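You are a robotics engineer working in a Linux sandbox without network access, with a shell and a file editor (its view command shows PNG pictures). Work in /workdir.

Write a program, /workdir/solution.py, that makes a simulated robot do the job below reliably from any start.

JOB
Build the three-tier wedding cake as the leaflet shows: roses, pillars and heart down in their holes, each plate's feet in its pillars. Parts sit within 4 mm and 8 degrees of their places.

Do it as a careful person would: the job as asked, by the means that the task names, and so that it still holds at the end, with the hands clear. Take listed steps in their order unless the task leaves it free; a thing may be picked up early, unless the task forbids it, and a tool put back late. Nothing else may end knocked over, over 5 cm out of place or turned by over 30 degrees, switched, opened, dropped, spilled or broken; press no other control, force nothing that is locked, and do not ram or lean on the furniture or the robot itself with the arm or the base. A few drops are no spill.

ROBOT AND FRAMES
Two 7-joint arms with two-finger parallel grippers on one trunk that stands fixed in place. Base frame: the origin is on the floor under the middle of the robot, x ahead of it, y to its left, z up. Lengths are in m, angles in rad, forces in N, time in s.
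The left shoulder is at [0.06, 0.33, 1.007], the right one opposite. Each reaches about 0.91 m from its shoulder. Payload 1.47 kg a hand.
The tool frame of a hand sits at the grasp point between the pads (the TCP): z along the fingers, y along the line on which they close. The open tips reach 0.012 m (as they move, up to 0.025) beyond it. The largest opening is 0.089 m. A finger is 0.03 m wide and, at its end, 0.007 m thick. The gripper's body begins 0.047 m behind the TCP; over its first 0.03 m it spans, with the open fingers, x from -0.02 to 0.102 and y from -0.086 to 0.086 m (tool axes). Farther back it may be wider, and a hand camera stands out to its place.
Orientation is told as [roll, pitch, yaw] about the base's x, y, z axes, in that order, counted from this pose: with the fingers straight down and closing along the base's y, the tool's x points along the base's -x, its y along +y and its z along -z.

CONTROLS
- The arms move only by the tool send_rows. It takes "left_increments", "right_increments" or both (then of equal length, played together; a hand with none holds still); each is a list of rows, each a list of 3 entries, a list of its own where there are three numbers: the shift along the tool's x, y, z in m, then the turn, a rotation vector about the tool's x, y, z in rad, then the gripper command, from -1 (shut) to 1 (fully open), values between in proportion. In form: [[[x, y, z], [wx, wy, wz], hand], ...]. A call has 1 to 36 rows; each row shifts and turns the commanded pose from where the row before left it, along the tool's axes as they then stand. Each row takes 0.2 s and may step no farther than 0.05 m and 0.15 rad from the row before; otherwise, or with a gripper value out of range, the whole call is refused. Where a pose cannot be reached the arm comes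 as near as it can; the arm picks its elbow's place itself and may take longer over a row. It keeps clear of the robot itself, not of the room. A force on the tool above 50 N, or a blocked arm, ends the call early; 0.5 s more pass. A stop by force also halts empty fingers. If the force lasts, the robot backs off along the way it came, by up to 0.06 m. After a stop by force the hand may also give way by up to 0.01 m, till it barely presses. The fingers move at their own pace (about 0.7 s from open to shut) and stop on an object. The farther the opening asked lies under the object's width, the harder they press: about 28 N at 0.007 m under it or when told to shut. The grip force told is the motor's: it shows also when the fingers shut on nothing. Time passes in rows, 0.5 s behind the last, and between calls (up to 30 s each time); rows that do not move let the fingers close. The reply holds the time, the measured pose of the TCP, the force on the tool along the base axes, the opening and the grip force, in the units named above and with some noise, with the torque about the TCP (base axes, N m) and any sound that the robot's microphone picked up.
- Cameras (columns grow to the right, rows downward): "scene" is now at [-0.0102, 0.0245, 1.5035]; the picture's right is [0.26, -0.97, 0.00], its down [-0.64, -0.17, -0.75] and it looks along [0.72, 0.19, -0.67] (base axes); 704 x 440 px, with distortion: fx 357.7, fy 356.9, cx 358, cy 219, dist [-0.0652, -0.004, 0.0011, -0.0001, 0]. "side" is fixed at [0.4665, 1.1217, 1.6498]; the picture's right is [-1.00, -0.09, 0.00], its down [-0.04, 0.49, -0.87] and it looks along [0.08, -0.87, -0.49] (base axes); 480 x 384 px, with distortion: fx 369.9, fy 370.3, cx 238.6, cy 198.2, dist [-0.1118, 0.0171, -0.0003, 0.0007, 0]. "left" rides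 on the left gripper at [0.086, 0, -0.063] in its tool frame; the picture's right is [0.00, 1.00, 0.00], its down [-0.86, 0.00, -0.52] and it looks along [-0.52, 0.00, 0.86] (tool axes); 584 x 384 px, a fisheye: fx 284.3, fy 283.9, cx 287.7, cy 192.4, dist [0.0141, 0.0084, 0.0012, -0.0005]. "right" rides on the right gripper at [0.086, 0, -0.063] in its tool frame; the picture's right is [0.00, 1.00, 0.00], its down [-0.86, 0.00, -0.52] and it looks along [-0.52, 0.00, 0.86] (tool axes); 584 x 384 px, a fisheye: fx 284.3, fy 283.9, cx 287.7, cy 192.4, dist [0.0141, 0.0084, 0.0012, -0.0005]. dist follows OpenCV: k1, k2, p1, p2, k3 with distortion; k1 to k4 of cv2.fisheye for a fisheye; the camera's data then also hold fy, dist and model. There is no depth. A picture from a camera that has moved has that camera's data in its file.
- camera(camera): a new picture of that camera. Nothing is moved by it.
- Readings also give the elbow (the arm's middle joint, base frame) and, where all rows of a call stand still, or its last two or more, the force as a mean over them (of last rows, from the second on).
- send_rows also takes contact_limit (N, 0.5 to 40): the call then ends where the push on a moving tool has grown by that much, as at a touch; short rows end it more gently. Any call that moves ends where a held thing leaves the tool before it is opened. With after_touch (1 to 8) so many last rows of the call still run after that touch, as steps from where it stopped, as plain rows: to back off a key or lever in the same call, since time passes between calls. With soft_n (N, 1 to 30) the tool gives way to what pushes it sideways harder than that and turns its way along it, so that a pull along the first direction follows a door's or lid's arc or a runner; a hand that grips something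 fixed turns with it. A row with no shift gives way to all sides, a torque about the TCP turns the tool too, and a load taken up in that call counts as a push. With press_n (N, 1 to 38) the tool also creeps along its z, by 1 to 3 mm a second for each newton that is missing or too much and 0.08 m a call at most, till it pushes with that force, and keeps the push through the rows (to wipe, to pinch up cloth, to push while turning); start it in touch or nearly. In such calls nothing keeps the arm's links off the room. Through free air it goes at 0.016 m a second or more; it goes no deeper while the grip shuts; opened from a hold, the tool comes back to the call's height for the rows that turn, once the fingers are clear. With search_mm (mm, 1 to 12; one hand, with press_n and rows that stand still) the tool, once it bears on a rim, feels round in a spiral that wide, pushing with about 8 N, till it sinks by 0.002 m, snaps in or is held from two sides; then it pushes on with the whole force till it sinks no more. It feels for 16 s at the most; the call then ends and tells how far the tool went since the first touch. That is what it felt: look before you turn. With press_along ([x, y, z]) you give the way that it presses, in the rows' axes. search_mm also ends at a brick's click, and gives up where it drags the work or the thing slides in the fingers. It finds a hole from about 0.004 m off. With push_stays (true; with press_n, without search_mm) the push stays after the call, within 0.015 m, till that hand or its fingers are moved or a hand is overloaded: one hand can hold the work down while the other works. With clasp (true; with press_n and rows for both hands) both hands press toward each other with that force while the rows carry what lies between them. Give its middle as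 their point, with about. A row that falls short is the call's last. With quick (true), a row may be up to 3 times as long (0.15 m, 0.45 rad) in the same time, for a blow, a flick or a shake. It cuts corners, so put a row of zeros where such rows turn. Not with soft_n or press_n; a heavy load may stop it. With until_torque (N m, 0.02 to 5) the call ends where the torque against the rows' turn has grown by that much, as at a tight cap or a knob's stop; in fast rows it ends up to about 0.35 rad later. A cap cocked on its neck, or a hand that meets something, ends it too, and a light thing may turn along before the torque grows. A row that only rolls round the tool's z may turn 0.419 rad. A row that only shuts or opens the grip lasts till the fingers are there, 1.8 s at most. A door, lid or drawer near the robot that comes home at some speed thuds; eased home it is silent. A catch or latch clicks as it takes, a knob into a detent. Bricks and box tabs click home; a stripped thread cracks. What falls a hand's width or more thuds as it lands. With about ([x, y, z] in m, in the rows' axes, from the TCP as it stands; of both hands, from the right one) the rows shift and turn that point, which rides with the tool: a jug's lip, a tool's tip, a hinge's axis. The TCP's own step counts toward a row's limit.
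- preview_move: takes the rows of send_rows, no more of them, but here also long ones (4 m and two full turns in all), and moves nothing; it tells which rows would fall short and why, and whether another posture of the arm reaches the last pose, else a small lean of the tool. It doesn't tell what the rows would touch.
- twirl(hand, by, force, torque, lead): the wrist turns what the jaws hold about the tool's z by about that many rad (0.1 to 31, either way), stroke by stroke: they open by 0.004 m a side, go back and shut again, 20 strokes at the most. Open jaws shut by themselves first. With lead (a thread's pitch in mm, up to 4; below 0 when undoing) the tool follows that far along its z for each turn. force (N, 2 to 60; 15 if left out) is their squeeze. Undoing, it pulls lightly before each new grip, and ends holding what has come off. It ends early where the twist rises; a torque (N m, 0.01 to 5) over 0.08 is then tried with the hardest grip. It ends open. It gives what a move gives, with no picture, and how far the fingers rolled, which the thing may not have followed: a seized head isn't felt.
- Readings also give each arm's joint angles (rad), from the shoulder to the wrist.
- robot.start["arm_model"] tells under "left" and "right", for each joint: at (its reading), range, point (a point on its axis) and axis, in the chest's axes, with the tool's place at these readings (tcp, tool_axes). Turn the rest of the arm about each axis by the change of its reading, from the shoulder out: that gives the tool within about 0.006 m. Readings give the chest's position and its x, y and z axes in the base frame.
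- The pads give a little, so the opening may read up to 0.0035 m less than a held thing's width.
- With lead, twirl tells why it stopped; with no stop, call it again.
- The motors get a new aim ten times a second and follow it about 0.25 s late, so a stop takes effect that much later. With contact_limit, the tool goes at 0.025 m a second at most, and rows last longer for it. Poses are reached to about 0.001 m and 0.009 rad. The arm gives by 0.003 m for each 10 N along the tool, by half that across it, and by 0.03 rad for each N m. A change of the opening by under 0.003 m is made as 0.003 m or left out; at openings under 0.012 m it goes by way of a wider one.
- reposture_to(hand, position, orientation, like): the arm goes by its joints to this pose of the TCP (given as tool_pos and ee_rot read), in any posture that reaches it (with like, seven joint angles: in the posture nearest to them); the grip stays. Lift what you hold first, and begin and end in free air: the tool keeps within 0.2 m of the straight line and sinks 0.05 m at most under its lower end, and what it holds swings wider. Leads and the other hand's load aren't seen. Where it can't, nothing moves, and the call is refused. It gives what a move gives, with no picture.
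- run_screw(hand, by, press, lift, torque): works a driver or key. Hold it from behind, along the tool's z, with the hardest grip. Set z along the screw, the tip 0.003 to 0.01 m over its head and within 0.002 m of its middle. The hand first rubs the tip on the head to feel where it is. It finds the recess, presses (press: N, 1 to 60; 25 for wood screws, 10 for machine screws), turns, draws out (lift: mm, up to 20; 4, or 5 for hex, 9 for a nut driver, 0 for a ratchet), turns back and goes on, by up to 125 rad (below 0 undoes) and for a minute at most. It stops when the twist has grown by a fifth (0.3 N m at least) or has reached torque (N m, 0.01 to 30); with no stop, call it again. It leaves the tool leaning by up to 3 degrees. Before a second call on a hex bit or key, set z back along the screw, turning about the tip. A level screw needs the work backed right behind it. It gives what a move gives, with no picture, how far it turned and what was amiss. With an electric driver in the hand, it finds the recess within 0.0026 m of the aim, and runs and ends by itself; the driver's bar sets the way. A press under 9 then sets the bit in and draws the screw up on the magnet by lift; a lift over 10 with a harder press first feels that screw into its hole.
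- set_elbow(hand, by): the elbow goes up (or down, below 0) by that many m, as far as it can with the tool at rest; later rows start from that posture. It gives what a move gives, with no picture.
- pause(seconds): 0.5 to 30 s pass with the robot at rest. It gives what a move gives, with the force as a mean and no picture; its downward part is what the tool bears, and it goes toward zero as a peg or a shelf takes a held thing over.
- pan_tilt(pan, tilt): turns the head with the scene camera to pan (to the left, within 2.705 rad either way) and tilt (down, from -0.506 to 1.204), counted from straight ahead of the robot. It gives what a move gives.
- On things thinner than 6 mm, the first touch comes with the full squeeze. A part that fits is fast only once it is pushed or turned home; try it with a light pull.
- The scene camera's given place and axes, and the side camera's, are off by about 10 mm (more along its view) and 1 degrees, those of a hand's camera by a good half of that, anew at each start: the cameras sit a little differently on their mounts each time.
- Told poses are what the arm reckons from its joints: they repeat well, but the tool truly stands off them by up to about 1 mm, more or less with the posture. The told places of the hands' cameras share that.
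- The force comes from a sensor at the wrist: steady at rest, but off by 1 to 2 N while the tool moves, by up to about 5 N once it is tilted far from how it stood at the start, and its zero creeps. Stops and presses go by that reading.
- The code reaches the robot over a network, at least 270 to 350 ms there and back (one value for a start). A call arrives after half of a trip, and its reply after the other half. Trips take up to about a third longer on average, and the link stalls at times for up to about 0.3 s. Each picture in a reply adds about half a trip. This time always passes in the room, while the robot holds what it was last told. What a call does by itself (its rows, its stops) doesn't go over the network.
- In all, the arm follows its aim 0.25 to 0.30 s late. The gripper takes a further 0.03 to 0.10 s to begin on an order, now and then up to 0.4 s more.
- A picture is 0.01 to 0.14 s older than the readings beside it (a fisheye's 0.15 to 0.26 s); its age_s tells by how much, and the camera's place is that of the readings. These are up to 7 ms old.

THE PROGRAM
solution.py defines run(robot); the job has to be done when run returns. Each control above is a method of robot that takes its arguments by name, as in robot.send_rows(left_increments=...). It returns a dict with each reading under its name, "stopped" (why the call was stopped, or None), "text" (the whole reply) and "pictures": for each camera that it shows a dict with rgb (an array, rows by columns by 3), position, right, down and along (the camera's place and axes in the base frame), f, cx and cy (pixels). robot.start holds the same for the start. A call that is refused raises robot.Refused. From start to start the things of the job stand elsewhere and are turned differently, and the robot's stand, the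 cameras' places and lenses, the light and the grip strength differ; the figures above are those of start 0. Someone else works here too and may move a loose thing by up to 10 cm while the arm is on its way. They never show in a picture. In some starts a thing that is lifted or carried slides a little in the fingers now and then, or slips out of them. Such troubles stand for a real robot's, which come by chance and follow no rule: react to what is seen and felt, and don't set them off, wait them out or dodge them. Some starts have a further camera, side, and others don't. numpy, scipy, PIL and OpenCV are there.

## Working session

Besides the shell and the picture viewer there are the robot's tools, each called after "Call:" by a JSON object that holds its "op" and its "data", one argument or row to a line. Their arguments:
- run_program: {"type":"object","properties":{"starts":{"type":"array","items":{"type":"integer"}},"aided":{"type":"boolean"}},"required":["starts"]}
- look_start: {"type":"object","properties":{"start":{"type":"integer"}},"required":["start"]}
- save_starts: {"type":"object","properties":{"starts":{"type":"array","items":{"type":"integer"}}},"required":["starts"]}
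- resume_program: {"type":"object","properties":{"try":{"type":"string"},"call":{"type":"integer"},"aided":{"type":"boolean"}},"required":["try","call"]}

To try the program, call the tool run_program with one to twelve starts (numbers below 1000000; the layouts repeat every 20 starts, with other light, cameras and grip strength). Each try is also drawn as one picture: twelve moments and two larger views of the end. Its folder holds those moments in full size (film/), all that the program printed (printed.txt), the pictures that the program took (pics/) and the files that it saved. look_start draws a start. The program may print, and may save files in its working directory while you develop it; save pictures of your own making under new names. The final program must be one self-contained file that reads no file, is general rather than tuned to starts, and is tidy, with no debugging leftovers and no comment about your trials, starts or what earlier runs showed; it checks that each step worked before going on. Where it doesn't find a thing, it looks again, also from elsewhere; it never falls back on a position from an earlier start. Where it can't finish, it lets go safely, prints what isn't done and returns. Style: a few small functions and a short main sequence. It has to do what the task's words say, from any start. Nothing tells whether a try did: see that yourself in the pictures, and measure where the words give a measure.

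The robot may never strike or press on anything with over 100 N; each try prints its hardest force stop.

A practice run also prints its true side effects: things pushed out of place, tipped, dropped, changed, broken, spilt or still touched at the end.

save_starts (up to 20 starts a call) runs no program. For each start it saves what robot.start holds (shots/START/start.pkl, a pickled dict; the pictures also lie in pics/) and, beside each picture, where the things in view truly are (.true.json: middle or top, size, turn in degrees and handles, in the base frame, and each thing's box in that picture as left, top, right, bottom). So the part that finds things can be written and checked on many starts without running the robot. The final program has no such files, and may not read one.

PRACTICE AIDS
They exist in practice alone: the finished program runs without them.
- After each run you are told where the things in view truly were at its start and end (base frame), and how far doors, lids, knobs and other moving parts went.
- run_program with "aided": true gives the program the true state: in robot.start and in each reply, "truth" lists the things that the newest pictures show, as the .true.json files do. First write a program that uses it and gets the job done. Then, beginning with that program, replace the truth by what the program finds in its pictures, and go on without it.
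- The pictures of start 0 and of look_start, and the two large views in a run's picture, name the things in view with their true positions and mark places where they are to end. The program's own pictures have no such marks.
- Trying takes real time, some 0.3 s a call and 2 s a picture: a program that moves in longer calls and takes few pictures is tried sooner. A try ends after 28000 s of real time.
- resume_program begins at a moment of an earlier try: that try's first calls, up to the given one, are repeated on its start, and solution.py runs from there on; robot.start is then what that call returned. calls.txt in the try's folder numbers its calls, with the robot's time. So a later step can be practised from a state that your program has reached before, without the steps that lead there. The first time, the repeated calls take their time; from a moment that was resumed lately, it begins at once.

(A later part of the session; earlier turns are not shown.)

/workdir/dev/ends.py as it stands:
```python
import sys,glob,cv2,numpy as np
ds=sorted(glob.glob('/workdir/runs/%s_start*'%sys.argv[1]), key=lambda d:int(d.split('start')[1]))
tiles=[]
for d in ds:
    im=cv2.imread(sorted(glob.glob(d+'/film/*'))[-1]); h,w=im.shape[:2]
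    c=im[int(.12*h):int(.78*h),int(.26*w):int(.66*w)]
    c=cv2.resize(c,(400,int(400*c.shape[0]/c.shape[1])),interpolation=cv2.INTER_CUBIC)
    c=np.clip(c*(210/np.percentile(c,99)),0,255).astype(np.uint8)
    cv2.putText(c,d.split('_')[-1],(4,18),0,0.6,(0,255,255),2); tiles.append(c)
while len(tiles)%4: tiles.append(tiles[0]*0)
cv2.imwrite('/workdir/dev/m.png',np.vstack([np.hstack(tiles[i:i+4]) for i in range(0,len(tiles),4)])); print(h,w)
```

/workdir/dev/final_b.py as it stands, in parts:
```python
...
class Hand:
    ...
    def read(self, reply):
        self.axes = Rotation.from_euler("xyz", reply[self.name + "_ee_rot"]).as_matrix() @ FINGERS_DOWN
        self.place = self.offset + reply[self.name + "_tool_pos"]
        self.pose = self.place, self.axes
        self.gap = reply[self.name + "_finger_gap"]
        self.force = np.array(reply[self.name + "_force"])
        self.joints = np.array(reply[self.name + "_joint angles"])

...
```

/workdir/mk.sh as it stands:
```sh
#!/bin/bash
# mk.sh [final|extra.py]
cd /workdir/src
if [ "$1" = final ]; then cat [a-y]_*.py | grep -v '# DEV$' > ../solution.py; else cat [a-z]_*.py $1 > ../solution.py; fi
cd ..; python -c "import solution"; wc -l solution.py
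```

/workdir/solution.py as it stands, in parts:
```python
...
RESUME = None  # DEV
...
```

View /workdir/dev/m1.png

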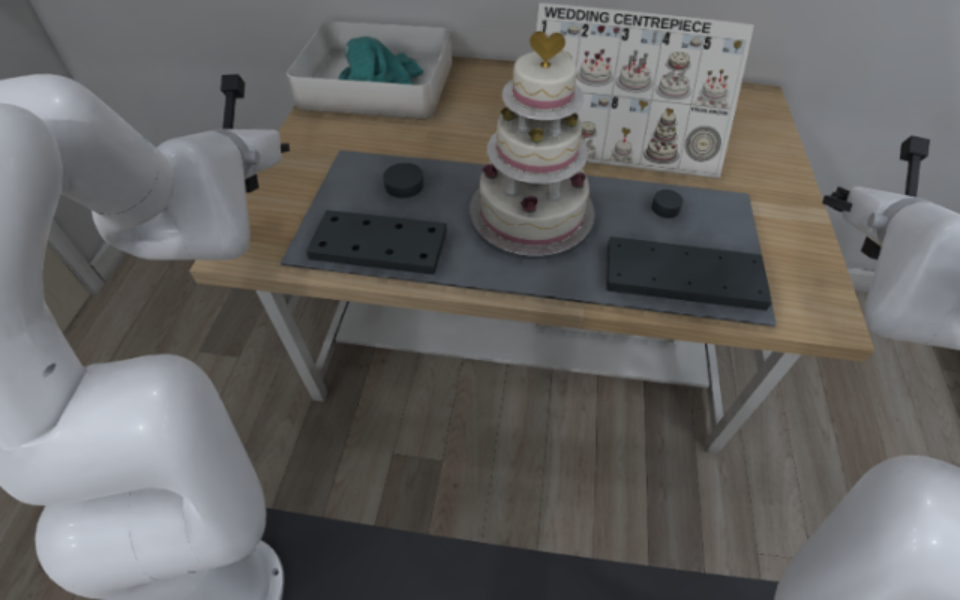

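```bash
cd /workdir; ./mk.sh final; python - <<'EOF'
import ast,re,collections
s=open('/workdir/solution.py').read(); t=ast.parse(s)
print('long lines',[(i+1,len(l)) for i,l in enumerate(s.split('\n')) if len(l)>120])
words=collections.Counter(re.findall(r'[A-Za-z_]\w*',s))
names=[n.name for n in ast.walk(t) if isinstance(n,(ast.FunctionDef,ast.ClassDef))]+[x.id for n in t.body if isinstance(n,ast.Assign) for x in ast.walk(n) if isinstance(x,ast.Name) and isinstance(x.ctx,ast.Store)]+[a.asname or a.name for n in t.body if isinstance(n,(ast.Import,ast.ImportFrom)) for a in n.names]
print('unused',[n for n in names if words[n]<2 and n not in('run',)])
for f in ast.walk(t):
    if isinstance(f,ast.FunctionDef):
        st={x.id for x in ast.walk(f) if isinstance(x,ast.Name) and isinstance(x.ctx,ast.Store)}|{a.arg for a in f.args.args}; ld={x.id for x in ast.walk(f) if isinstance(x,ast.Name) and isinstance(x.ctx,ast.Load)}
        if st-ld-{'_','self'}: print('unused local',f.name,st-ld)
print('dev words',re.findall(r'DEV|log\(|open\(|pickle|truth|RESUME|checkpoint',s))
print('longest functions',sorted(((f.end_lineno-f.lineno+1,f.name) for f in ast.walk(t) if isinstance(f,ast.FunctionDef)))[-5:])
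EOF
grep -n "#" solution.py | grep -v -- "-----" | sed 's/.*#/#/'; diff dev/final_b.py solution.py | head -220; md5sum solution.py; cp solution.py dev/final_c.py; rm -rf dev/src_062; cp -r src dev/src_062
```

```text
1290 solution.py
long lines []
unused []
dev words ['log(']
longest functions [(19, 'follow'), (19, 'search_tier'), (19, 'seat_tier'), (21, 'route'), (22, 'place_tier')]
# A peg is anything that stands in a hole. Its heights count from the surface it stands on.
# Radii of the plate, the cake, the rings of rose holes and pillar holes, and the riser it waits on.
# a bloom's outline is lopsided by this share of its radius
# only starts the search; the true height is measured
# it may lean on any side of its riser
# shorter moves by the joints keep nearer to the straight way
# toward the liked posture; the forearm's roll matters most
# with one finger over the other, this keeps the wrist's motor off the table
# the camera's shift and turn from where it is told to be
# brings this arm's readings into the scene's frame
# the colour of icing in this camera
# rows are relative, so the goal is drawn to the readings lest it drift
# even where nothing is left to go, this lets the arm stop swaying
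# the fingertips are measured better once the mounting is roughly known
# a peg is held this far ahead of the TCP, at the fingers' lowest corner
# how far a tier is lifted before it is carried
# how far over its seat a tier is lined up
# how far the lower finger's inner edge reaches past the rim
# of the plate, and of the fingers on the plate
# the first pinch is too small for the weight
# the feet stand on the pillars' rims, which tells their height
529c529
< def misfit(tier, sightings, mount=None):
---
> def misfit(tier, sightings):
531c531
<     return np.concatenate([view.pixels(holes[number], mount) - pixel for view, number, pixel in sightings])
---
>     return np.concatenate([view.pixels(holes[number]) - pixel for view, number, pixel in sightings])
541a542,555
> def search_fingertips(view, points):
>     """The point of a grid across and along the shut fingers where their dark bar ends."""
>     across, along = np.mgrid[-20:21, -48:49] * norm(points[1, 0] - points[0, 0])
>     bar = (abs(across) < 0.0045) * (along < 0) * np.exp(along / 0.015)
>     ahead = (abs(across) < 0.0045) & (along > 0) & (along < 0.002)
>     beside = (abs(abs(across) - 0.008) < 0.0012) & (abs(along + 0.003) < 0.003)
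>     kernel = bar / bar.sum() - ahead / ahead.sum() / 2 - beside / beside.sum() / 2
>     dark = (brightness(view.colours(points)) < 0.55).astype(np.float32)
>     value, place = peak(cv2.filter2D(dark, -1, kernel, borderType=cv2.BORDER_CONSTANT), points)
>     if value < 0.6:
>         raise Trouble(f"the {view.hand.name} fingertips do not show")
>     return place
> 
> 
545,546c559,560
<     tip, cell = place + axes @ [FINGER_HALF_WIDTH, 0, tip_length(0)], 0.0002
<     points = grid(tip, (0.012, 0.006), cell, axes[:, [1, 2, 0]])
---
>     tip, cell, plane = place + axes @ [FINGER_HALF_WIDTH, 0, tip_length(0)], 0.0002, axes[:, [1, 2, 0]]
>     points = grid(search_fingertips(view, grid(tip, (0.02, 0.035), 0.0005, plane)), (0.009, 0.004), cell, plane)
555,556c569,575
< def fit_mount(hand, tier, sightings, fingertips=None):
<     """Fits the camera's mounting together with the pose of the level tier that it saw."""
---
> def fit_mount(findings, last):
>     """The camera's mounting and the level tier's pose that the (view, tier) pairs and the fingertips agree on.
> 
>     What they disagree by is counted at the tool, where the arm's readings are a little off in each posture.
>     """
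>     (pixel, tip), rough = sight_fingertips(last), findings[-1][1]
> 
558,566c577,586
<         holes = misfit(shifted(tier, np.r_[x[6:9], 0, 0, x[9]]), sightings, x[:6])
<         if fingertips is None:
<             return holes
<         view, pixel, tip = fingertips
<         return np.r_[holes, np.tile(view.pixels(tip, x[:6]) - pixel, 40)]
< 
<     fit = least_squares(errors, np.r_[hand.mount, np.zeros(4)], loss="soft_l1", x_scale=0.001)
<     hand.mount = fit.x[:6]
<     return shifted(tier, np.r_[fit.x[6:9], 0, 0, fit.x[9]])
---
>         rows = [x[:3] / 0.005, x[3:6] / radians(0.45), (last.pixels(tip, x[:6]) - pixel) / 0.3]
>         for view, seen in findings:
>             (told_at, told), (origin, axes) = view.camera(), view.camera(x[:6])
>             place = origin + axes @ told.T @ (seen.at - told_at)
>             twist = turn_of(axes @ told.T @ seen.axes @ turned(-x[9] * UP))
>             rows += [(place - x[6:9] + np.cross(twist, view.tool[0] - place)) / 0.0006, twist / radians(0.15)]
>         return np.concatenate(rows)
> 
>     fit = least_squares(errors, np.r_[np.zeros(6), rough.at, rough.yaw], x_scale=0.001)
>     return fit.x[:6], Tier(rough.kind, fit.x[6:9], fit.x[9])
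732a753,765
> def locate_freely(view, near):
>     """The bottom tier's whole pose from one view alone, or None where too few of its holes show."""
>     rough = search_tier(view, BOTTOM, grid(near.at, 0.14, 0.001), near.yaw)
>     sightings = sight_holes(view, rough) if rough else []
>     return fit_tier(rough, sightings, np.repeat([0.05, 0.1], 3)) if len(sightings) >= 6 else None
> 
> 
> def track_bottom(bottom, seen, noise):
>     """Takes over where the bottom tier is seen, if it has been moved by more than the noise."""
>     if norm((seen.at - bottom.at)[:2]) > noise and abs(seen.at[2] - bottom.at[2]) < 0.01:
>         bottom.settle(Tier(BOTTOM, np.r_[seen.at[:2], bottom.at[2]], seen.yaw))
> 
> 
739,745c772,776
<     seen = [(view, search_tier(view, BOTTOM, grid(tier.at, 0.14, 0.001), tier.yaw)) for view in views]
<     sightings = [s for view, rough in seen if rough for s in sight_holes(view, rough)]
<     if len(sightings) < 25:
<         raise Trouble(f"the {hand.name} camera could not be calibrated")
<     tier = fit_mount(hand, tier, sightings)
<     sightings = [s for view in views for s in sight_holes(view, tier, 0.003)]
<     tier = fit_mount(hand, tier, sightings, (views[-1], *sight_fingertips(views[-1])))
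---
>     for _ in range(2):  # the fingertips are measured better once the mounting is roughly known
>         findings = [(view, seen) for view in views if (seen := locate_freely(view, tier))]
>         if len(findings) < 4:
>             raise Trouble(f"the {hand.name} camera could not be calibrated")
>         hand.mount, tier = fit_mount(findings, views[-1])
747,748c778
<     if norm(bottom.at - tier.at) > 0.006:
<         bottom.settle(tier)  # it was moved since the other hand saw it
---
>     track_bottom(bottom, tier, 0.01)
760,762c790
<         seen = next(filter(None, findings), bottom)
<         if norm((seen.at - bottom.at)[:2]) > 0.005 and abs(seen.at[2] - bottom.at[2]) < 0.01:
<             bottom.settle(Tier(BOTTOM, np.r_[seen.at[:2], bottom.at[2]], seen.yaw))
---
>         track_bottom(bottom, next(filter(None, findings), bottom), 0.005)
802d829
< Grip = namedtuple("Grip", "hand pick put")
817,819c844,845
< def best_axes(hand, peg, seat, tilt, headings):
<     """Cost and tool axes of the roomiest reachable way to hold a peg at a seat, or None."""
<     options = []
---
> def grip_options(hand, peg, seat, tilt, headings):
>     """Cost and heading of each way to hold a peg at a seat that leaves room for the open fingers."""
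821,827c847,849
<         axes = aim(heading, tilt)
<         gaps = hand.gaps(peg_pose(peg.kind, seat, axes), peg_gap(peg.kind), peg)
<         if gaps.min() > 0.001:
<             options.append((np.clip(0.008 - gaps, 0, None).max(initial=0, where=gaps > 0.0032) * 100
<                             + abs(heading - hand.heading_to(seat)), axes))
<     options.sort(key=lambda option: option[0])
<     return next((o for o in options[:4] if hand.arm.posture(*peg_pose(peg.kind, seat, o[1])) is not None), None)
---
>         room = hand.gaps(peg_pose(peg.kind, seat, aim(heading, tilt)), peg_gap(peg.kind), peg).min()
>         if room > 0.001:
>             yield 100 * max(0.0, 0.008 - room) + (heading - hand.heading_to(seat)) ** 2, heading
831,840c853,860
<     """Chooses the hand and the tool's axes for taking a peg and for putting it in."""
<     def headings(hand, seat, facing_yaw):
<         return [facing_yaw] if peg.kind is HEART else hand.heading_to(seat) + radians(np.arange(-42, 43, 6))
< 
<     for hand in nearer_first(hands, peg.at):
<         for tilt in radians((57, 52, 62, 47)):
<             pick = best_axes(hand, peg, peg.at, tilt, headings(hand, peg.at, peg.yaw))
<             put = pick and best_axes(hand, peg, hole, tilt, headings(hand, hole, yaw))
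<             if put:
<                 return Grip(hand, pick[1], put[1])
---
>     """Chooses the hand and the tool's axes for taking a peg and for putting it in, unturned if there is room."""
>     picks, puts = ([peg.yaw], [yaw]) if peg.kind is HEART else [radians(np.arange(-60, 61, 3))] * 2
>     for hand, tilt in product(nearer_first(hands, peg.at), radians((57, 52, 62, 47))):
>         pairs = product(grip_options(hand, peg, peg.at, tilt, picks), grip_options(hand, peg, hole, tilt, puts))
>         for _, pick, put in sorted((a + b + 10 * abs(put - pick), pick, put) for (a, pick), (b, put) in pairs)[:12]:
>             poses = peg_pose(peg.kind, peg.at, aim(pick, tilt)), peg_pose(peg.kind, hole, aim(put, tilt))
>             if all(hand.arm.posture(*pose) is not None for pose in poses):
>                 return hand, aim(pick, tilt), aim(put, tilt)
892,894c912,914
<     sightings = [s for s in sight_holes(hand.look(), tier) if s[1] not in tier.pegs]
<     if not sightings:
<         raise Trouble(f"the {tier.kind.name}'s holes are not where they were")
---
>     view = hand.look()
>     findings = ([s for s in sight_holes(view, tier, within) if s[1] not in tier.pegs] for within in (0.006, 0.014))
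>     sightings = first_found(findings, f"hole in the {tier.kind.name}")
370e00a2d2fa36467f5d4ae2a41d680f  solution.py
```

Call:
{"op": "run_program", "data": {
  "starts": [45620,91004,208846,7327,563189,12091,384753,820414,9935,147276,675098,950030]
}}

```text
start 45620: the program ran to its end; ended at 806 s after 428 calls; force stops 0; side effects: none; picture: runs/062_start45620/film.png
truly, at the start (base frame, m): bottom cake tier middle [0.777, 0.056, 0.779], turned -90.0 degrees; pink sugar rose middle [0.626, -0.348, 0.762], turned -90.0 degrees; pink sugar rose middle [0.626, -0.288, 0.762], turned -90.0 degrees; pink sugar rose middle [0.626, -0.228, 0.762], turned -90.0 degrees; pink sugar rose middle [0.627, -0.168, 0.762], turned -90.0 degrees; large red sugar rose middle [0.627, -0.108, 0.765], turned -90.0 degrees; long pillar middle [0.683, 0.232, 0.783], turned -90.0 degrees; long pillar middle [0.683, 0.294, 0.783], turned -90.0 degrees; long pillar middle [0.683, 0.356, 0.783], turned -90.0 degrees; long pillar middle [0.683, 0.418, 0.783], turned -90.0 degrees; middle cake tier middle [0.823, 0.321, 0.79], turned -90.0 degrees; small yellow sugar rose middle [0.696, -0.348, 0.76], turned -90.0 degrees; small yellow sugar rose middle [0.696, -0.288, 0.76], turned -90.0 degrees; small yellow sugar rose middle [0.696, -0.228, 0.76], turned -90.0 degrees; small yellow sugar rose middle [0.697, -0.168, 0.76], turned -90.0 degrees; short pillar middle [0.618, 0.232, 0.773], turned -90.0 degrees
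truly, at the end (base frame, m): bottom cake tier middle [0.777, 0.056, 0.779], turned -90.0 degrees; pink sugar rose middle [0.699, 0.056, 0.822], turned -90.0 degrees; pink sugar rose middle [0.777, -0.023, 0.822], turned -91.0 degrees; pink sugar rose middle [0.778, 0.135, 0.822], turned -91.0 degrees; pink sugar rose middle [0.857, 0.057, 0.822], turned -90.0 degrees; large red sugar rose middle [0.777, 0.057, 0.825], turned -90.0 degrees; long pillar middle [0.814, 0.019, 0.843], turned -90.0 degrees; long pillar middle [0.814, 0.093, 0.843], turned -90.0 degrees; long pillar middle [0.741, 0.019, 0.843], turned -91.0 degrees; long pillar middle [0.741, 0.093, 0.843], turned -90.0 degrees; middle cake tier middle [0.777, 0.055, 0.913], turned -90.0 degrees; small yellow sugar rose middle [0.726, 0.056, 0.945], turned -91.0 degrees; small yellow sugar rose middle [0.777, 0.003, 0.945], turned -90.0 degrees; small yellow sugar rose middle [0.778, 0.107, 0.945], turned -90.0 degrees; short pillar middle [0.803, 0.029, 0.958], turned -92.0 degrees; short pillar middle [0.804, 0.08, 0.958], turned -89.0 degrees
The cake is built.

start 91004: the program ran to its end; ended at 822 s after 435 calls; force stops 0; side effects: none; picture: runs/062_start91004/film.png
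truly, at the start (base frame, m): bottom cake tier middle [0.777, 0.035, 0.779], turned -90.0 degrees; pink sugar rose middle [0.627, -0.37, 0.762], turned -90.0 degrees; pink sugar rose middle [0.627, -0.31, 0.762], turned -90.0 degrees; pink sugar rose middle [0.627, -0.25, 0.762], turned -90.0 degrees; pink sugar rose middle [0.627, -0.19, 0.762], turned -90.0 degrees; large red sugar rose middle [0.627, -0.13, 0.765], turned -90.0 degrees; long pillar middle [0.682, 0.21, 0.783], turned -90.0 degrees; long pillar middle [0.682, 0.272, 0.783], turned -90.0 degrees; long pillar middle [0.682, 0.334, 0.783], turned -90.0 degrees; long pillar middle [0.682, 0.396, 0.783], turned -90.0 degrees; middle cake tier middle [0.822, 0.3, 0.79], turned -90.0 degrees; small yellow sugar rose middle [0.697, -0.37, 0.76], turned -90.0 degrees; small yellow sugar rose middle [0.697, -0.31, 0.76], turned -90.0 degrees; small yellow sugar rose middle [0.697, -0.25, 0.76], turned -90.0 degrees; small yellow sugar rose middle [0.697, -0.19, 0.76], turned -90.0 degrees; short pillar middle [0.617, 0.21, 0.773], turned -90.0 degrees
truly, at the end (base frame, m): bottom cake tier middle [0.777, 0.035, 0.779], turned -90.0 degrees; pink sugar rose middle [0.699, 0.035, 0.822], turned -93.0 degrees; pink sugar rose middle [0.777, -0.045, 0.822], turned -90.0 degrees; pink sugar rose middle [0.778, 0.114, 0.822], turned -90.0 degrees; pink sugar rose middle [0.857, 0.035, 0.822], turned -91.0 degrees; large red sugar rose middle [0.777, 0.035, 0.825], turned -90.0 degrees; long pillar middle [0.814, -0.002, 0.843], turned -92.0 degrees; long pillar middle [0.814, 0.071, 0.843], turned -78.0 degrees; long pillar middle [0.741, -0.002, 0.843], turned -90.0 degrees; long pillar middle [0.741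, 0.071, 0.843], turned -90.0 degrees; middle cake tier middle [0.778, 0.035, 0.913], turned -90.0 degrees; small yellow sugar rose middle [0.726, 0.035, 0.945], turned -91.0 degrees; small yellow sugar rose middle [0.778, -0.017, 0.945], turned -93.0 degrees; small yellow sugar rose middle [0.778, 0.087, 0.945], turned -90.0 degrees; short pillar middle [0.804, 0.009, 0.958], turned -91.0 degrees; short pillar middle [0.804, 0.06, 0.958], turned -90.0 degrees
The cake is built.

start 208846: the program ran to its end; ended at 785 s after 440 calls; force stops 0; side effects: none; picture: runs/062_start208846/film.png
truly, at the start (base frame, m): bottom cake tier middle [0.777, 0.03, 0.779], turned -89.0 degrees; pink sugar rose middle [0.631, -0.376, 0.762], turned -89.0 degrees; pink sugar rose middle [0.631, -0.316, 0.762], turned -89.0 degrees; pink sugar rose middle [0.63, -0.256, 0.762], turned -89.0 degrees; pink sugar rose middle [0.63, -0.196, 0.762], turned -89.0 degrees; large red sugar rose middle [0.629, -0.136, 0.765], turned -89.0 degrees; long pillar middle [0.681, 0.205, 0.783], turned -89.0 degrees; long pillar middle [0.68, 0.267, 0.783], turned -89.0 degrees; long pillar middle [0.68, 0.329, 0.783], turned -89.0 degrees; long pillar middle [0.679, 0.391, 0.783], turned -89.0 degrees; middle cake tier middle [0.82, 0.296, 0.79], turned -89.0 degrees; small yellow sugar rose middle [0.701, -0.375, 0.76], turned -89.0 degrees; small yellow sugar rose middle [0.701, -0.315, 0.76], turned -89.0 degrees; small yellow sugar rose middle [0.7, -0.255, 0.76], turned -89.0 degrees; small yellow sugar rose middle [0.7, -0.195, 0.76], turned -89.0 degrees; short pillar middle [0.616, 0.204, 0.773], turned -89.0 degrees
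truly, at the end (base frame, m): bottom cake tier middle [0.778, 0.03, 0.779], turned -89.0 degrees; pink sugar rose middle [0.699, 0.03, 0.822], turned -90.0 degrees; pink sugar rose middle [0.779, -0.048, 0.822], turned -90.0 degrees; pink sugar rose middle [0.777, 0.11, 0.822], turned -91.0 degrees; pink sugar rose middle [0.857, 0.032, 0.822], turned -89.0 degrees; large red sugar rose middle [0.778, 0.031, 0.825], turned -89.0 degrees; long pillar middle [0.815, -0.006, 0.843], turned -100.0 degrees; long pillar middle [0.814, 0.068, 0.843], turned -90.0 degrees; long pillar middle [0.742, -0.006, 0.843], turned -90.0 degrees; long pillar middle [0.741, 0.067, 0.843], turned -75.0 degrees; middle cake tier middle [0.778, 0.03, 0.913], turned -89.0 degrees; small yellow sugar rose middle [0.727, 0.03, 0.945], turned -92.0 degrees; small yellow sugar rose middle [0.779, -0.022, 0.945], turned -90.0 degrees; small yellow sugar rose middle [0.778, 0.082, 0.945], turned -87.0 degrees; short pillar middle [0.804, 0.005, 0.958], turned -89.0 degrees; short pillar middle [0.804, 0.056, 0.958], turned -88.0 degrees
The cake is built.

start 7327: the program ran to its end; ended at 816 s after 439 calls; force stops 0; side effects: none; picture: runs/062_start7327/film.png
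truly, at the start (base frame, m): bottom cake tier middle [0.783, 0.051, 0.779], turned -89.0 degrees; pink sugar rose middle [0.64, -0.357, 0.762], turned -89.0 degrees; pink sugar rose middle [0.639, -0.297, 0.762], turned -89.0 degrees; pink sugar rose middle [0.638, -0.237, 0.762], turned -89.0 degrees; pink sugar rose middle [0.637, -0.177, 0.762], turned -89.0 degrees; large red sugar rose middle [0.636, -0.117, 0.765], turned -89.0 degrees; long pillar middle [0.684, 0.224, 0.783], turned -89.0 degrees; long pillar middle [0.683, 0.286, 0.783], turned -89.0 degrees; long pillar middle [0.682, 0.348, 0.783], turned -89.0 degrees; long pillar middle [0.681, 0.41, 0.783], turned -89.0 degrees; middle cake tier middle [0.822, 0.316, 0.79], turned -89.0 degrees; small yellow sugar rose middle [0.71, -0.356, 0.76], turned -89.0 degrees; small yellow sugar rose middle [0.709, -0.296, 0.76], turned -89.0 degrees; small yellow sugar rose middle [0.708, -0.236, 0.76], turned -89.0 degrees; small yellow sugar rose middle [0.707, -0.176, 0.76], turned -89.0 degrees; short pillar middle [0.619, 0.222, 0.773], turned -89.0 degrees
truly, at the end (base frame, m): bottom cake tier middle [0.783, 0.051, 0.779], turned -89.0 degrees; pink sugar rose middle [0.704, 0.05, 0.822], turned -90.0 degrees; pink sugar rose middle [0.785, -0.028, 0.822], turned -90.0 degrees; pink sugar rose middle [0.781, 0.129, 0.822], turned -90.0 degrees; pink sugar rose middle [0.862, 0.053, 0.822], turned -87.0 degrees; large red sugar rose middle [0.782, 0.051, 0.825], turned -87.0 degrees; long pillar middle [0.82, 0.014, 0.843], turned -88.0 degrees; long pillar middle [0.819, 0.088, 0.843], turned -89.0 degrees; long pillar middle [0.746, 0.013, 0.843], turned -89.0 degrees; long pillar middle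 [0.745, 0.086, 0.843], turned -89.0 degrees; middle cake tier middle [0.783, 0.051, 0.913], turned -89.0 degrees; small yellow sugar rose middle [0.73, 0.05, 0.945], turned -89.0 degrees; small yellow sugar rose middle [0.784, -0.001, 0.945], turned -89.0 degrees; small yellow sugar rose middle [0.781, 0.103, 0.945], turned -88.0 degrees; short pillar middle [0.809, 0.025, 0.958], turned -89.0 degrees; short pillar middle [0.808, 0.076, 0.958], turned -88.0 degrees
The cake is built.

start 563189: the program ran to its end; ended at 798 s after 436 calls; force stops 0; side effects: none; picture: runs/062_start563189/film.png
truly, at the start (base frame, m): bottom cake tier middle [0.782, 0.03, 0.779], turned -91.0 degrees; pink sugar rose middle [0.624, -0.372, 0.762], turned -91.0 degrees; pink sugar rose middle [0.625, -0.312, 0.762], turned -91.0 degrees; pink sugar rose middle [0.626, -0.252, 0.762], turned -91.0 degrees; pink sugar rose middle [0.627, -0.192, 0.762], turned -91.0 degrees; large red sugar rose middle [0.629, -0.132, 0.765], turned -91.0 degrees; long pillar middle [0.691, 0.206, 0.783], turned -91.0 degrees; long pillar middle [0.692, 0.268, 0.783], turned -91.0 degrees; long pillar middle [0.693, 0.33, 0.783], turned -91.0 degrees; long pillar middle [0.695, 0.392, 0.783], turned -91.0 degrees; middle cake tier middle [0.833, 0.294, 0.79], turned -91.0 degrees; small yellow sugar rose middle [0.694, -0.374, 0.76], turned -91.0 degrees; small yellow sugar rose middle [0.695, -0.314, 0.76], turned -91.0 degrees; small yellow sugar rose middle [0.696, -0.254, 0.76], turned -91.0 degrees; small yellow sugar rose middle [0.697, -0.194, 0.76], turned -91.0 degrees; short pillar middle [0.626, 0.208, 0.773], turned -91.0 degrees
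truly, at the end (base frame, m): bottom cake tier middle [0.782, 0.03, 0.779], turned -91.0 degrees; pink sugar rose middle [0.704, 0.031, 0.822], turned -91.0 degrees; pink sugar rose middle [0.781, -0.05, 0.822], turned -91.0 degrees; pink sugar rose middle [0.784, 0.108, 0.822], turned -92.0 degrees; pink sugar rose middle [0.862, 0.028, 0.822], turned -91.0 degrees; large red sugar rose middle [0.783, 0.03, 0.825], turned -91.0 degrees; long pillar middle [0.818, -0.008, 0.843], turned -91.0 degrees; long pillar middle [0.82, 0.065, 0.843], turned -91.0 degrees; long pillar middle [0.745, -0.006, 0.843], turned -91.0 degrees; long pillar middle [0.746, 0.067, 0.843], turned -85.0 degrees; middle cake tier middle [0.782, 0.029, 0.913], turned -92.0 degrees; small yellow sugar rose middle [0.73, 0.03, 0.945], turned -91.0 degrees; small yellow sugar rose middle [0.781, -0.022, 0.945], turned -91.0 degrees; small yellow sugar rose middle [0.784, 0.082, 0.945], turned -90.0 degrees; short pillar middle [0.807, 0.002, 0.958], turned -92.0 degrees; short pillar middle [0.809, 0.053, 0.958], turned -90.0 degrees
The cake is built.

start 12091: the program ran to its end; ended at 807 s after 435 calls; force stops 0; side effects: none; picture: runs/062_start12091/film.png
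truly, at the start (base frame, m): bottom cake tier middle [0.778, 0.051, 0.779], turned -91.0 degrees; pink sugar rose middle [0.625, -0.353, 0.762], turned -91.0 degrees; pink sugar rose middle [0.625, -0.293, 0.762], turned -91.0 degrees; pink sugar rose middle [0.626, -0.233, 0.762], turned -91.0 degrees; pink sugar rose middle [0.626, -0.173, 0.762], turned -91.0 degrees; large red sugar rose middle [0.627, -0.113, 0.765], turned -91.0 degrees; long pillar middle [0.685, 0.227, 0.783], turned -91.0 degrees; long pillar middle [0.686, 0.289, 0.783], turned -91.0 degrees; long pillar middle [0.686, 0.351, 0.783], turned -91.0 degrees; long pillar middle [0.687, 0.413, 0.783], turned -91.0 degrees; middle cake tier middle [0.826, 0.315, 0.79], turned -91.0 degrees; small yellow sugar rose middle [0.695, -0.354, 0.76], turned -91.0 degrees; small yellow sugar rose middle [0.695, -0.294, 0.76], turned -91.0 degrees; small yellow sugar rose middle [0.696, -0.234, 0.76], turned -91.0 degrees; small yellow sugar rose middle [0.696, -0.174, 0.76], turned -91.0 degrees; short pillar middle [0.62, 0.227, 0.773], turned -91.0 degrees
truly, at the end (base frame, m): bottom cake tier middle [0.779, 0.051, 0.779], turned -91.0 degrees; pink sugar rose middle [0.7, 0.052, 0.822], turned -91.0 degrees; pink sugar rose middle [0.778, -0.028, 0.822], turned -91.0 degrees; pink sugar rose middle [0.779, 0.13, 0.822], turned -91.0 degrees; pink sugar rose middle [0.858, 0.05, 0.822], turned -90.0 degrees; large red sugar rose middle [0.779, 0.051, 0.825], turned -90.0 degrees; long pillar middle [0.815, 0.014, 0.843], turned -91.0 degrees; long pillar middle [0.816, 0.088, 0.843], turned -100.0 degrees; long pillar middle [0.742, 0.015, 0.843], turned -91.0 degrees; long pillar middle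 [0.743, 0.088, 0.843], turned -91.0 degrees; middle cake tier middle [0.779, 0.052, 0.913], turned -91.0 degrees; small yellow sugar rose middle [0.727, 0.053, 0.945], turned -90.0 degrees; small yellow sugar rose middle [0.779, 0.0, 0.945], turned -91.0 degrees; small yellow sugar rose middle [0.781, 0.103, 0.945], turned -91.0 degrees; short pillar middle [0.805, 0.026, 0.958], turned -91.0 degrees; short pillar middle [0.806, 0.076, 0.958], turned -90.0 degrees
The cake is built.

start 384753: the program ran to its end; ended at 820 s after 437 calls; force stops 0; side effects: none; picture: runs/062_start384753/film.png
truly, at the start (base frame, m): bottom cake tier middle [0.78, 0.03, 0.779], turned -89.0 degrees; pink sugar rose middle [0.638, -0.378, 0.762], turned -89.0 degrees; pink sugar rose middle [0.637, -0.318, 0.762], turned -89.0 degrees; pink sugar rose middle [0.636, -0.258, 0.762], turned -89.0 degrees; pink sugar rose middle [0.634, -0.198, 0.762], turned -89.0 degrees; large red sugar rose middle [0.633, -0.138, 0.765], turned -89.0 degrees; long pillar middle [0.681, 0.203, 0.783], turned -89.0 degrees; long pillar middle [0.68, 0.265, 0.783], turned -89.0 degrees; long pillar middle [0.679, 0.327, 0.783], turned -89.0 degrees; long pillar middle [0.678, 0.389, 0.783], turned -89.0 degrees; middle cake tier middle [0.82, 0.296, 0.79], turned -89.0 degrees; small yellow sugar rose middle [0.708, -0.377, 0.76], turned -89.0 degrees; small yellow sugar rose middle [0.707, -0.317, 0.76], turned -89.0 degrees; small yellow sugar rose middle [0.706, -0.257, 0.76], turned -89.0 degrees; small yellow sugar rose middle [0.704, -0.197, 0.76], turned -89.0 degrees; short pillar middle [0.616, 0.202, 0.773], turned -89.0 degrees
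truly, at the end (base frame, m): bottom cake tier middle [0.78, 0.03, 0.779], turned -89.0 degrees; pink sugar rose middle [0.701, 0.028, 0.822], turned -91.0 degrees; pink sugar rose middle [0.782, -0.05, 0.822], turned -89.0 degrees; pink sugar rose middle [0.779, 0.108, 0.822], turned -90.0 degrees; pink sugar rose middle [0.859, 0.031, 0.822], turned -90.0 degrees; large red sugar rose middle [0.78, 0.03, 0.825], turned -89.0 degrees; long pillar middle [0.817, -0.006, 0.843], turned -90.0 degrees; long pillar middle [0.816, 0.067, 0.843], turned -89.0 degrees; long pillar middle [0.744, -0.008, 0.843], turned -103.0 degrees; long pillar middle [0.742, 0.066, 0.843], turned -91.0 degrees; middle cake tier middle [0.779, 0.03, 0.913], turned -89.0 degrees; small yellow sugar rose middle [0.727, 0.029, 0.945], turned -93.0 degrees; small yellow sugar rose middle [0.781, -0.022, 0.945], turned -90.0 degrees; small yellow sugar rose middle [0.779, 0.082, 0.945], turned -89.0 degrees; short pillar middle [0.806, 0.005, 0.958], turned -90.0 degrees; short pillar middle [0.805, 0.056, 0.958], turned -77.0 degrees
The cake is built.

start 820414: the program ran to its end; ended at 796 s after 440 calls; force stops 0; side effects: none; picture: runs/062_start820414/film.png
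truly, at the start (base frame, m): bottom cake tier middle [0.783, 0.045, 0.779], turned -92.0 degrees; pink sugar rose middle [0.616, -0.353, 0.762], turned -92.0 degrees; pink sugar rose middle [0.618, -0.293, 0.762], turned -92.0 degrees; pink sugar rose middle [0.621, -0.233, 0.762], turned -92.0 degrees; pink sugar rose middle [0.624, -0.173, 0.762], turned -92.0 degrees; large red sugar rose middle [0.626, -0.113, 0.765], turned -92.0 degrees; long pillar middle [0.696, 0.224, 0.783], turned -92.0 degrees; long pillar middle [0.698, 0.286, 0.783], turned -92.0 degrees; long pillar middle [0.701, 0.348, 0.783], turned -92.0 degrees; long pillar middle [0.704, 0.41, 0.783], turned -92.0 degrees; middle cake tier middle [0.839, 0.308, 0.79], turned -92.0 degrees; small yellow sugar rose middle [0.686, -0.356, 0.76], turned -92.0 degrees; small yellow sugar rose middle [0.688, -0.296, 0.76], turned -92.0 degrees; small yellow sugar rose middle [0.691, -0.236, 0.76], turned -92.0 degrees; small yellow sugar rose middle [0.694, -0.176, 0.76], turned -92.0 degrees; short pillar middle [0.631, 0.227, 0.773], turned -92.0 degrees
truly, at the end (base frame, m): bottom cake tier middle [0.783, 0.045, 0.779], turned -92.0 degrees; pink sugar rose middle [0.704, 0.049, 0.822], turned -92.0 degrees; pink sugar rose middle [0.78, -0.033, 0.822], turned -93.0 degrees; pink sugar rose middle [0.787, 0.125, 0.822], turned -93.0 degrees; pink sugar rose middle [0.862, 0.042, 0.822], turned -93.0 degrees; large red sugar rose middle [0.783, 0.046, 0.825], turned -92.0 degrees; long pillar middle [0.818, 0.007, 0.843], turned -92.0 degrees; long pillar middle [0.822, 0.08, 0.843], turned -92.0 degrees; long pillar middle [0.745, 0.011, 0.843], turned -93.0 degrees; long pillar middle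 [0.748, 0.084, 0.843], turned -92.0 degrees; middle cake tier middle [0.783, 0.046, 0.913], turned -93.0 degrees; small yellow sugar rose middle [0.73, 0.049, 0.945], turned -92.0 degrees; small yellow sugar rose middle [0.78, -0.006, 0.945], turned -92.0 degrees; small yellow sugar rose middle [0.785, 0.098, 0.945], turned -91.0 degrees; short pillar middle [0.807, 0.019, 0.958], turned -93.0 degrees; short pillar middle [0.81, 0.07, 0.958], turned -92.0 degrees
The cake is built.

start 9935: the program ran to its end; ended at 815 s after 443 calls; force stops 0; side effects: none; picture: runs/062_start9935/film.png
truly, at the start (base frame, m): bottom cake tier middle [0.775, 0.021, 0.779], turned -91.0 degrees; pink sugar rose middle [0.615, -0.38, 0.762], turned -91.0 degrees; pink sugar rose middle [0.617, -0.32, 0.762], turned -91.0 degrees; pink sugar rose middle [0.618, -0.26, 0.762], turned -91.0 degrees; pink sugar rose middle [0.62, -0.2, 0.762], turned -91.0 degrees; large red sugar rose middle [0.621, -0.14, 0.765], turned -91.0 degrees; long pillar middle [0.685, 0.198, 0.783], turned -91.0 degrees; long pillar middle [0.686, 0.26, 0.783], turned -91.0 degrees; long pillar middle [0.688, 0.322, 0.783], turned -91.0 degrees; long pillar middle [0.69, 0.384, 0.783], turned -91.0 degrees; middle cake tier middle [0.827, 0.285, 0.79], turned -91.0 degrees; small yellow sugar rose middle [0.685, -0.382, 0.76], turned -91.0 degrees; small yellow sugar rose middle [0.687, -0.322, 0.76], turned -91.0 degrees; small yellow sugar rose middle [0.688, -0.262, 0.76], turned -91.0 degrees; small yellow sugar rose middle [0.69, -0.202, 0.76], turned -91.0 degrees; short pillar middle [0.62, 0.2, 0.773], turned -91.0 degrees
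truly, at the end (base frame, m): bottom cake tier middle [0.775, 0.021, 0.779], turned -91.0 degrees; pink sugar rose middle [0.697, 0.024, 0.822], turned -92.0 degrees; pink sugar rose middle [0.774, -0.058, 0.822], turned -91.0 degrees; pink sugar rose middle [0.778, 0.1, 0.822], turned -92.0 degrees; pink sugar rose middle [0.855, 0.019, 0.822], turned -90.0 degrees; large red sugar rose middle [0.776, 0.021, 0.825], turned -91.0 degrees; long pillar middle [0.811, -0.016, 0.843], turned -92.0 degrees; long pillar middle [0.814, 0.057, 0.843], turned -92.0 degrees; long pillar middle [0.738, -0.014, 0.843], turned -92.0 degrees; long pillar middle [0.74, 0.059, 0.843], turned -91.0 degrees; middle cake tier middle [0.775, 0.022, 0.913], turned -92.0 degrees; small yellow sugar rose middle [0.723, 0.024, 0.945], turned -91.0 degrees; small yellow sugar rose middle [0.774, -0.029, 0.945], turned -92.0 degrees; small yellow sugar rose middle [0.777, 0.075, 0.945], turned -92.0 degrees; short pillar middle [0.8, -0.004, 0.958], turned -92.0 degrees; short pillar middle [0.802, 0.047, 0.958], turned -91.0 degrees
The cake is built.

start 147276: the program ran to its end; ended at 779 s after 437 calls; force stops 0; side effects: none; picture: runs/062_start147276/film.png
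truly, at the start (base frame, m): bottom cake tier middle [0.786, 0.042, 0.779], turned -90.0 degrees; pink sugar rose middle [0.639, -0.364, 0.762], turned -90.0 degrees; pink sugar rose middle [0.639, -0.304, 0.762], turned -90.0 degrees; pink sugar rose middle [0.638, -0.244, 0.762], turned -90.0 degrees; pink sugar rose middle [0.638, -0.184, 0.762], turned -90.0 degrees; large red sugar rose middle [0.637, -0.124, 0.765], turned -90.0 degrees; long pillar middle [0.689, 0.216, 0.783], turned -90.0 degrees; long pillar middle [0.689, 0.278, 0.783], turned -90.0 degrees; long pillar middle [0.688, 0.34, 0.783], turned -90.0 degrees; long pillar middle [0.688, 0.402, 0.783], turned -90.0 degrees; middle cake tier middle [0.829, 0.308, 0.79], turned -90.0 degrees; small yellow sugar rose middle [0.709, -0.363, 0.76], turned -90.0 degrees; small yellow sugar rose middle [0.709, -0.303, 0.76], turned -90.0 degrees; small yellow sugar rose middle [0.708, -0.243, 0.76], turned -90.0 degrees; small yellow sugar rose middle [0.708, -0.183, 0.76], turned -90.0 degrees; short pillar middle [0.624, 0.216, 0.773], turned -90.0 degrees
truly, at the end (base frame, m): bottom cake tier middle [0.786, 0.042, 0.779], turned -89.0 degrees; pink sugar rose middle [0.707, 0.042, 0.822], turned -90.0 degrees; pink sugar rose middle [0.787, -0.037, 0.822], turned -91.0 degrees; pink sugar rose middle [0.785, 0.122, 0.822], turned -90.0 degrees; pink sugar rose middle [0.865, 0.043, 0.822], turned -90.0 degrees; large red sugar rose middle [0.786, 0.042, 0.825], turned -89.0 degrees; long pillar middle [0.823, 0.005, 0.843], turned -90.0 degrees; long pillar middle [0.823, 0.079, 0.843], turned -91.0 degrees; long pillar middle [0.75, 0.005, 0.843], turned -89.0 degrees; long pillar middle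 [0.749, 0.078, 0.843], turned -89.0 degrees; middle cake tier middle [0.787, 0.041, 0.913], turned -89.0 degrees; small yellow sugar rose middle [0.735, 0.041, 0.945], turned -90.0 degrees; small yellow sugar rose middle [0.788, -0.011, 0.945], turned -90.0 degrees; small yellow sugar rose middle [0.787, 0.093, 0.945], turned -89.0 degrees; short pillar middle [0.813, 0.015, 0.958], turned -90.0 degrees; short pillar middle [0.813, 0.066, 0.958], turned -88.0 degrees
The cake is built.

start 675098: the program ran to its end; ended at 845 s after 456 calls; force stops 0; side effects: none; picture: runs/062_start675098/film.png
truly, at the start (base frame, m): bottom cake tier middle [0.777, 0.035, 0.779], turned -90.0 degrees; pink sugar rose middle [0.627, -0.37, 0.762], turned -90.0 degrees; pink sugar rose middle [0.627, -0.31, 0.762], turned -90.0 degrees; pink sugar rose middle [0.627, -0.25, 0.762], turned -90.0 degrees; pink sugar rose middle [0.627, -0.19, 0.762], turned -90.0 degrees; large red sugar rose middle [0.627, -0.13, 0.765], turned -90.0 degrees; long pillar middle [0.682, 0.21, 0.783], turned -90.0 degrees; long pillar middle [0.682, 0.272, 0.783], turned -90.0 degrees; long pillar middle [0.682, 0.334, 0.783], turned -90.0 degrees; long pillar middle [0.682, 0.396, 0.783], turned -90.0 degrees; middle cake tier middle [0.822, 0.3, 0.79], turned -90.0 degrees; small yellow sugar rose middle [0.697, -0.37, 0.76], turned -90.0 degrees; small yellow sugar rose middle [0.697, -0.31, 0.76], turned -90.0 degrees; small yellow sugar rose middle [0.697, -0.25, 0.76], turned -90.0 degrees; small yellow sugar rose middle [0.697, -0.19, 0.76], turned -90.0 degrees; short pillar middle [0.617, 0.21, 0.773], turned -90.0 degrees
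truly, at the end (base frame, m): bottom cake tier middle [0.777, 0.035, 0.779], turned -90.0 degrees; pink sugar rose middle [0.699, 0.034, 0.822], turned -92.0 degrees; pink sugar rose middle [0.778, -0.044, 0.822], turned -91.0 degrees; pink sugar rose middle [0.778, 0.114, 0.822], turned -91.0 degrees; pink sugar rose middle [0.856, 0.035, 0.822], turned -88.0 degrees; large red sugar rose middle [0.778, 0.034, 0.825], turned -89.0 degrees; long pillar middle [0.814, -0.002, 0.843], turned -89.0 degrees; long pillar middle [0.814, 0.072, 0.843], turned -73.0 degrees; long pillar middle [0.741, -0.002, 0.843], turned -89.0 degrees; long pillar middle [0.741, 0.072, 0.843], turned -90.0 degrees; middle cake tier middle [0.778, 0.036, 0.913], turned -90.0 degrees; small yellow sugar rose middle [0.726, 0.036, 0.945], turned -91.0 degrees; small yellow sugar rose middle [0.777, -0.016, 0.945], turned -93.0 degrees; small yellow sugar rose middle [0.778, 0.088, 0.945], turned -89.0 degrees; short pillar middle [0.804, 0.01, 0.958], turned -91.0 degrees; short pillar middle [0.804, 0.061, 0.958], turned -90.0 degrees
The cake is built.

start 950030: the program ran to its end; ended at 800 s after 435 calls; force stops 0; side effects: none; picture: runs/062_start950030/film.png
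truly, at the start (base frame, m): bottom cake tier middle [0.781, 0.055, 0.779], turned -89.0 degrees; pink sugar rose middle [0.637, -0.353, 0.762], turned -89.0 degrees; pink sugar rose middle [0.636, -0.293, 0.762], turned -89.0 degrees; pink sugar rose middle [0.636, -0.233, 0.762], turned -89.0 degrees; pink sugar rose middle [0.635, -0.173, 0.762], turned -89.0 degrees; large red sugar rose middle [0.634, -0.113, 0.765], turned -89.0 degrees; long pillar middle [0.683, 0.228, 0.783], turned -89.0 degrees; long pillar middle [0.682, 0.29, 0.783], turned -89.0 degrees; long pillar middle [0.681, 0.352, 0.783], turned -89.0 degrees; long pillar middle [0.68, 0.414, 0.783], turned -89.0 degrees; middle cake tier middle [0.822, 0.32, 0.79], turned -89.0 degrees; small yellow sugar rose middle [0.707, -0.352, 0.76], turned -89.0 degrees; small yellow sugar rose middle [0.706, -0.292, 0.76], turned -89.0 degrees; small yellow sugar rose middle [0.706, -0.232, 0.76], turned -89.0 degrees; small yellow sugar rose middle [0.705, -0.172, 0.76], turned -89.0 degrees; short pillar middle [0.618, 0.227, 0.773], turned -89.0 degrees
truly, at the end (base frame, m): bottom cake tier middle [0.781, 0.055, 0.779], turned -89.0 degrees; pink sugar rose middle [0.702, 0.054, 0.822], turned -90.0 degrees; pink sugar rose middle [0.782, -0.024, 0.822], turned -90.0 degrees; pink sugar rose middle [0.78, 0.134, 0.822], turned -91.0 degrees; pink sugar rose middle [0.86, 0.056, 0.822], turned -89.0 degrees; large red sugar rose middle [0.781, 0.054, 0.825], turned -88.0 degrees; long pillar middle [0.819, 0.019, 0.843], turned -89.0 degrees; long pillar middle [0.818, 0.092, 0.843], turned -88.0 degrees; long pillar middle [0.745, 0.018, 0.843], turned -90.0 degrees; long pillar middle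 [0.744, 0.091, 0.843], turned -88.0 degrees; middle cake tier middle [0.781, 0.056, 0.913], turned -89.0 degrees; small yellow sugar rose middle [0.729, 0.056, 0.945], turned -90.0 degrees; small yellow sugar rose middle [0.783, 0.004, 0.945], turned -90.0 degrees; small yellow sugar rose middle [0.781, 0.108, 0.945], turned -88.0 degrees; short pillar middle [0.808, 0.031, 0.958], turned -91.0 degrees; short pillar middle [0.807, 0.081, 0.958], turned -89.0 degrees
The cake is built.
```

```bash
cd /workdir; md5sum solution.py dev/final_c.py runs/062_start45620/solution.py; cat runs/062_*/printed.txt | sort | uniq -c; head -c 900 runs/062_start675098/calls.txt; echo; grep -ihoE "slip[a-z]*|left the tool|thud[a-z]*|blocked|force stop|refused" runs/062_*/calls.txt | sort | uniq -c; sed -i 's/int(.12\*h):int(.78\*h)/int(.02*h):int(.74*h)/' dev/ends.py; python dev/ends.py 062
```

```text
370e00a2d2fa36467f5d4ae2a41d680f  solution.py
370e00a2d2fa36467f5d4ae2a41d680f  dev/final_c.py
370e00a2d2fa36467f5d4ae2a41d680f  runs/062_start45620/solution.py
     12 The cake is built.
1 1.6 s send_rows
2 6.5 s send_rows
3 8.3 s send_rows
4 13.4 s send_rows
5 15.4 s reposture_to
6 17.7 s reposture_to
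7 18.9 s send_rows
8 19.2 s camera
9 21.7 s reposture_to
10 22.8 s send_rows
11 23.2 s camera
12 25.1 s reposture_to
13 26.1 s send_rows
14 26.5 s camera
15 29.0 s reposture_to
16 30.1 s send_rows
17 30.5 s camera
18 32.8 s send_rows
19 33.2 s camera
20 36.4 s send_rows
21 36.8 s camera
22 39.1 s send_rows
23 39.4 s camera
24 41.2 s send_rows
25 41.6 s camera
26 43.5 s send_rows
27 43.8 s camera
28 45.3 s send_rows
29 49.2 s reposture_to
30 50.4 s send_rows
31 52.5 s reposture_to
32 54.8 s reposture_to
33 55.9 s send_rows
34 56.3 s camera
35 58.8 s reposture_to
36 60.0 s send_rows
37 60.4 s camera
38 62.5 s reposture_to
39 63.6 s send_rows
40 64.0 s camera
41 66.5 s reposture_to
42 67.5 s send_rows
43 67.9 s camera
44 70.3 s send_rows
45 70.6 s camera
46 73.9 s send_rows
4
400 640
```

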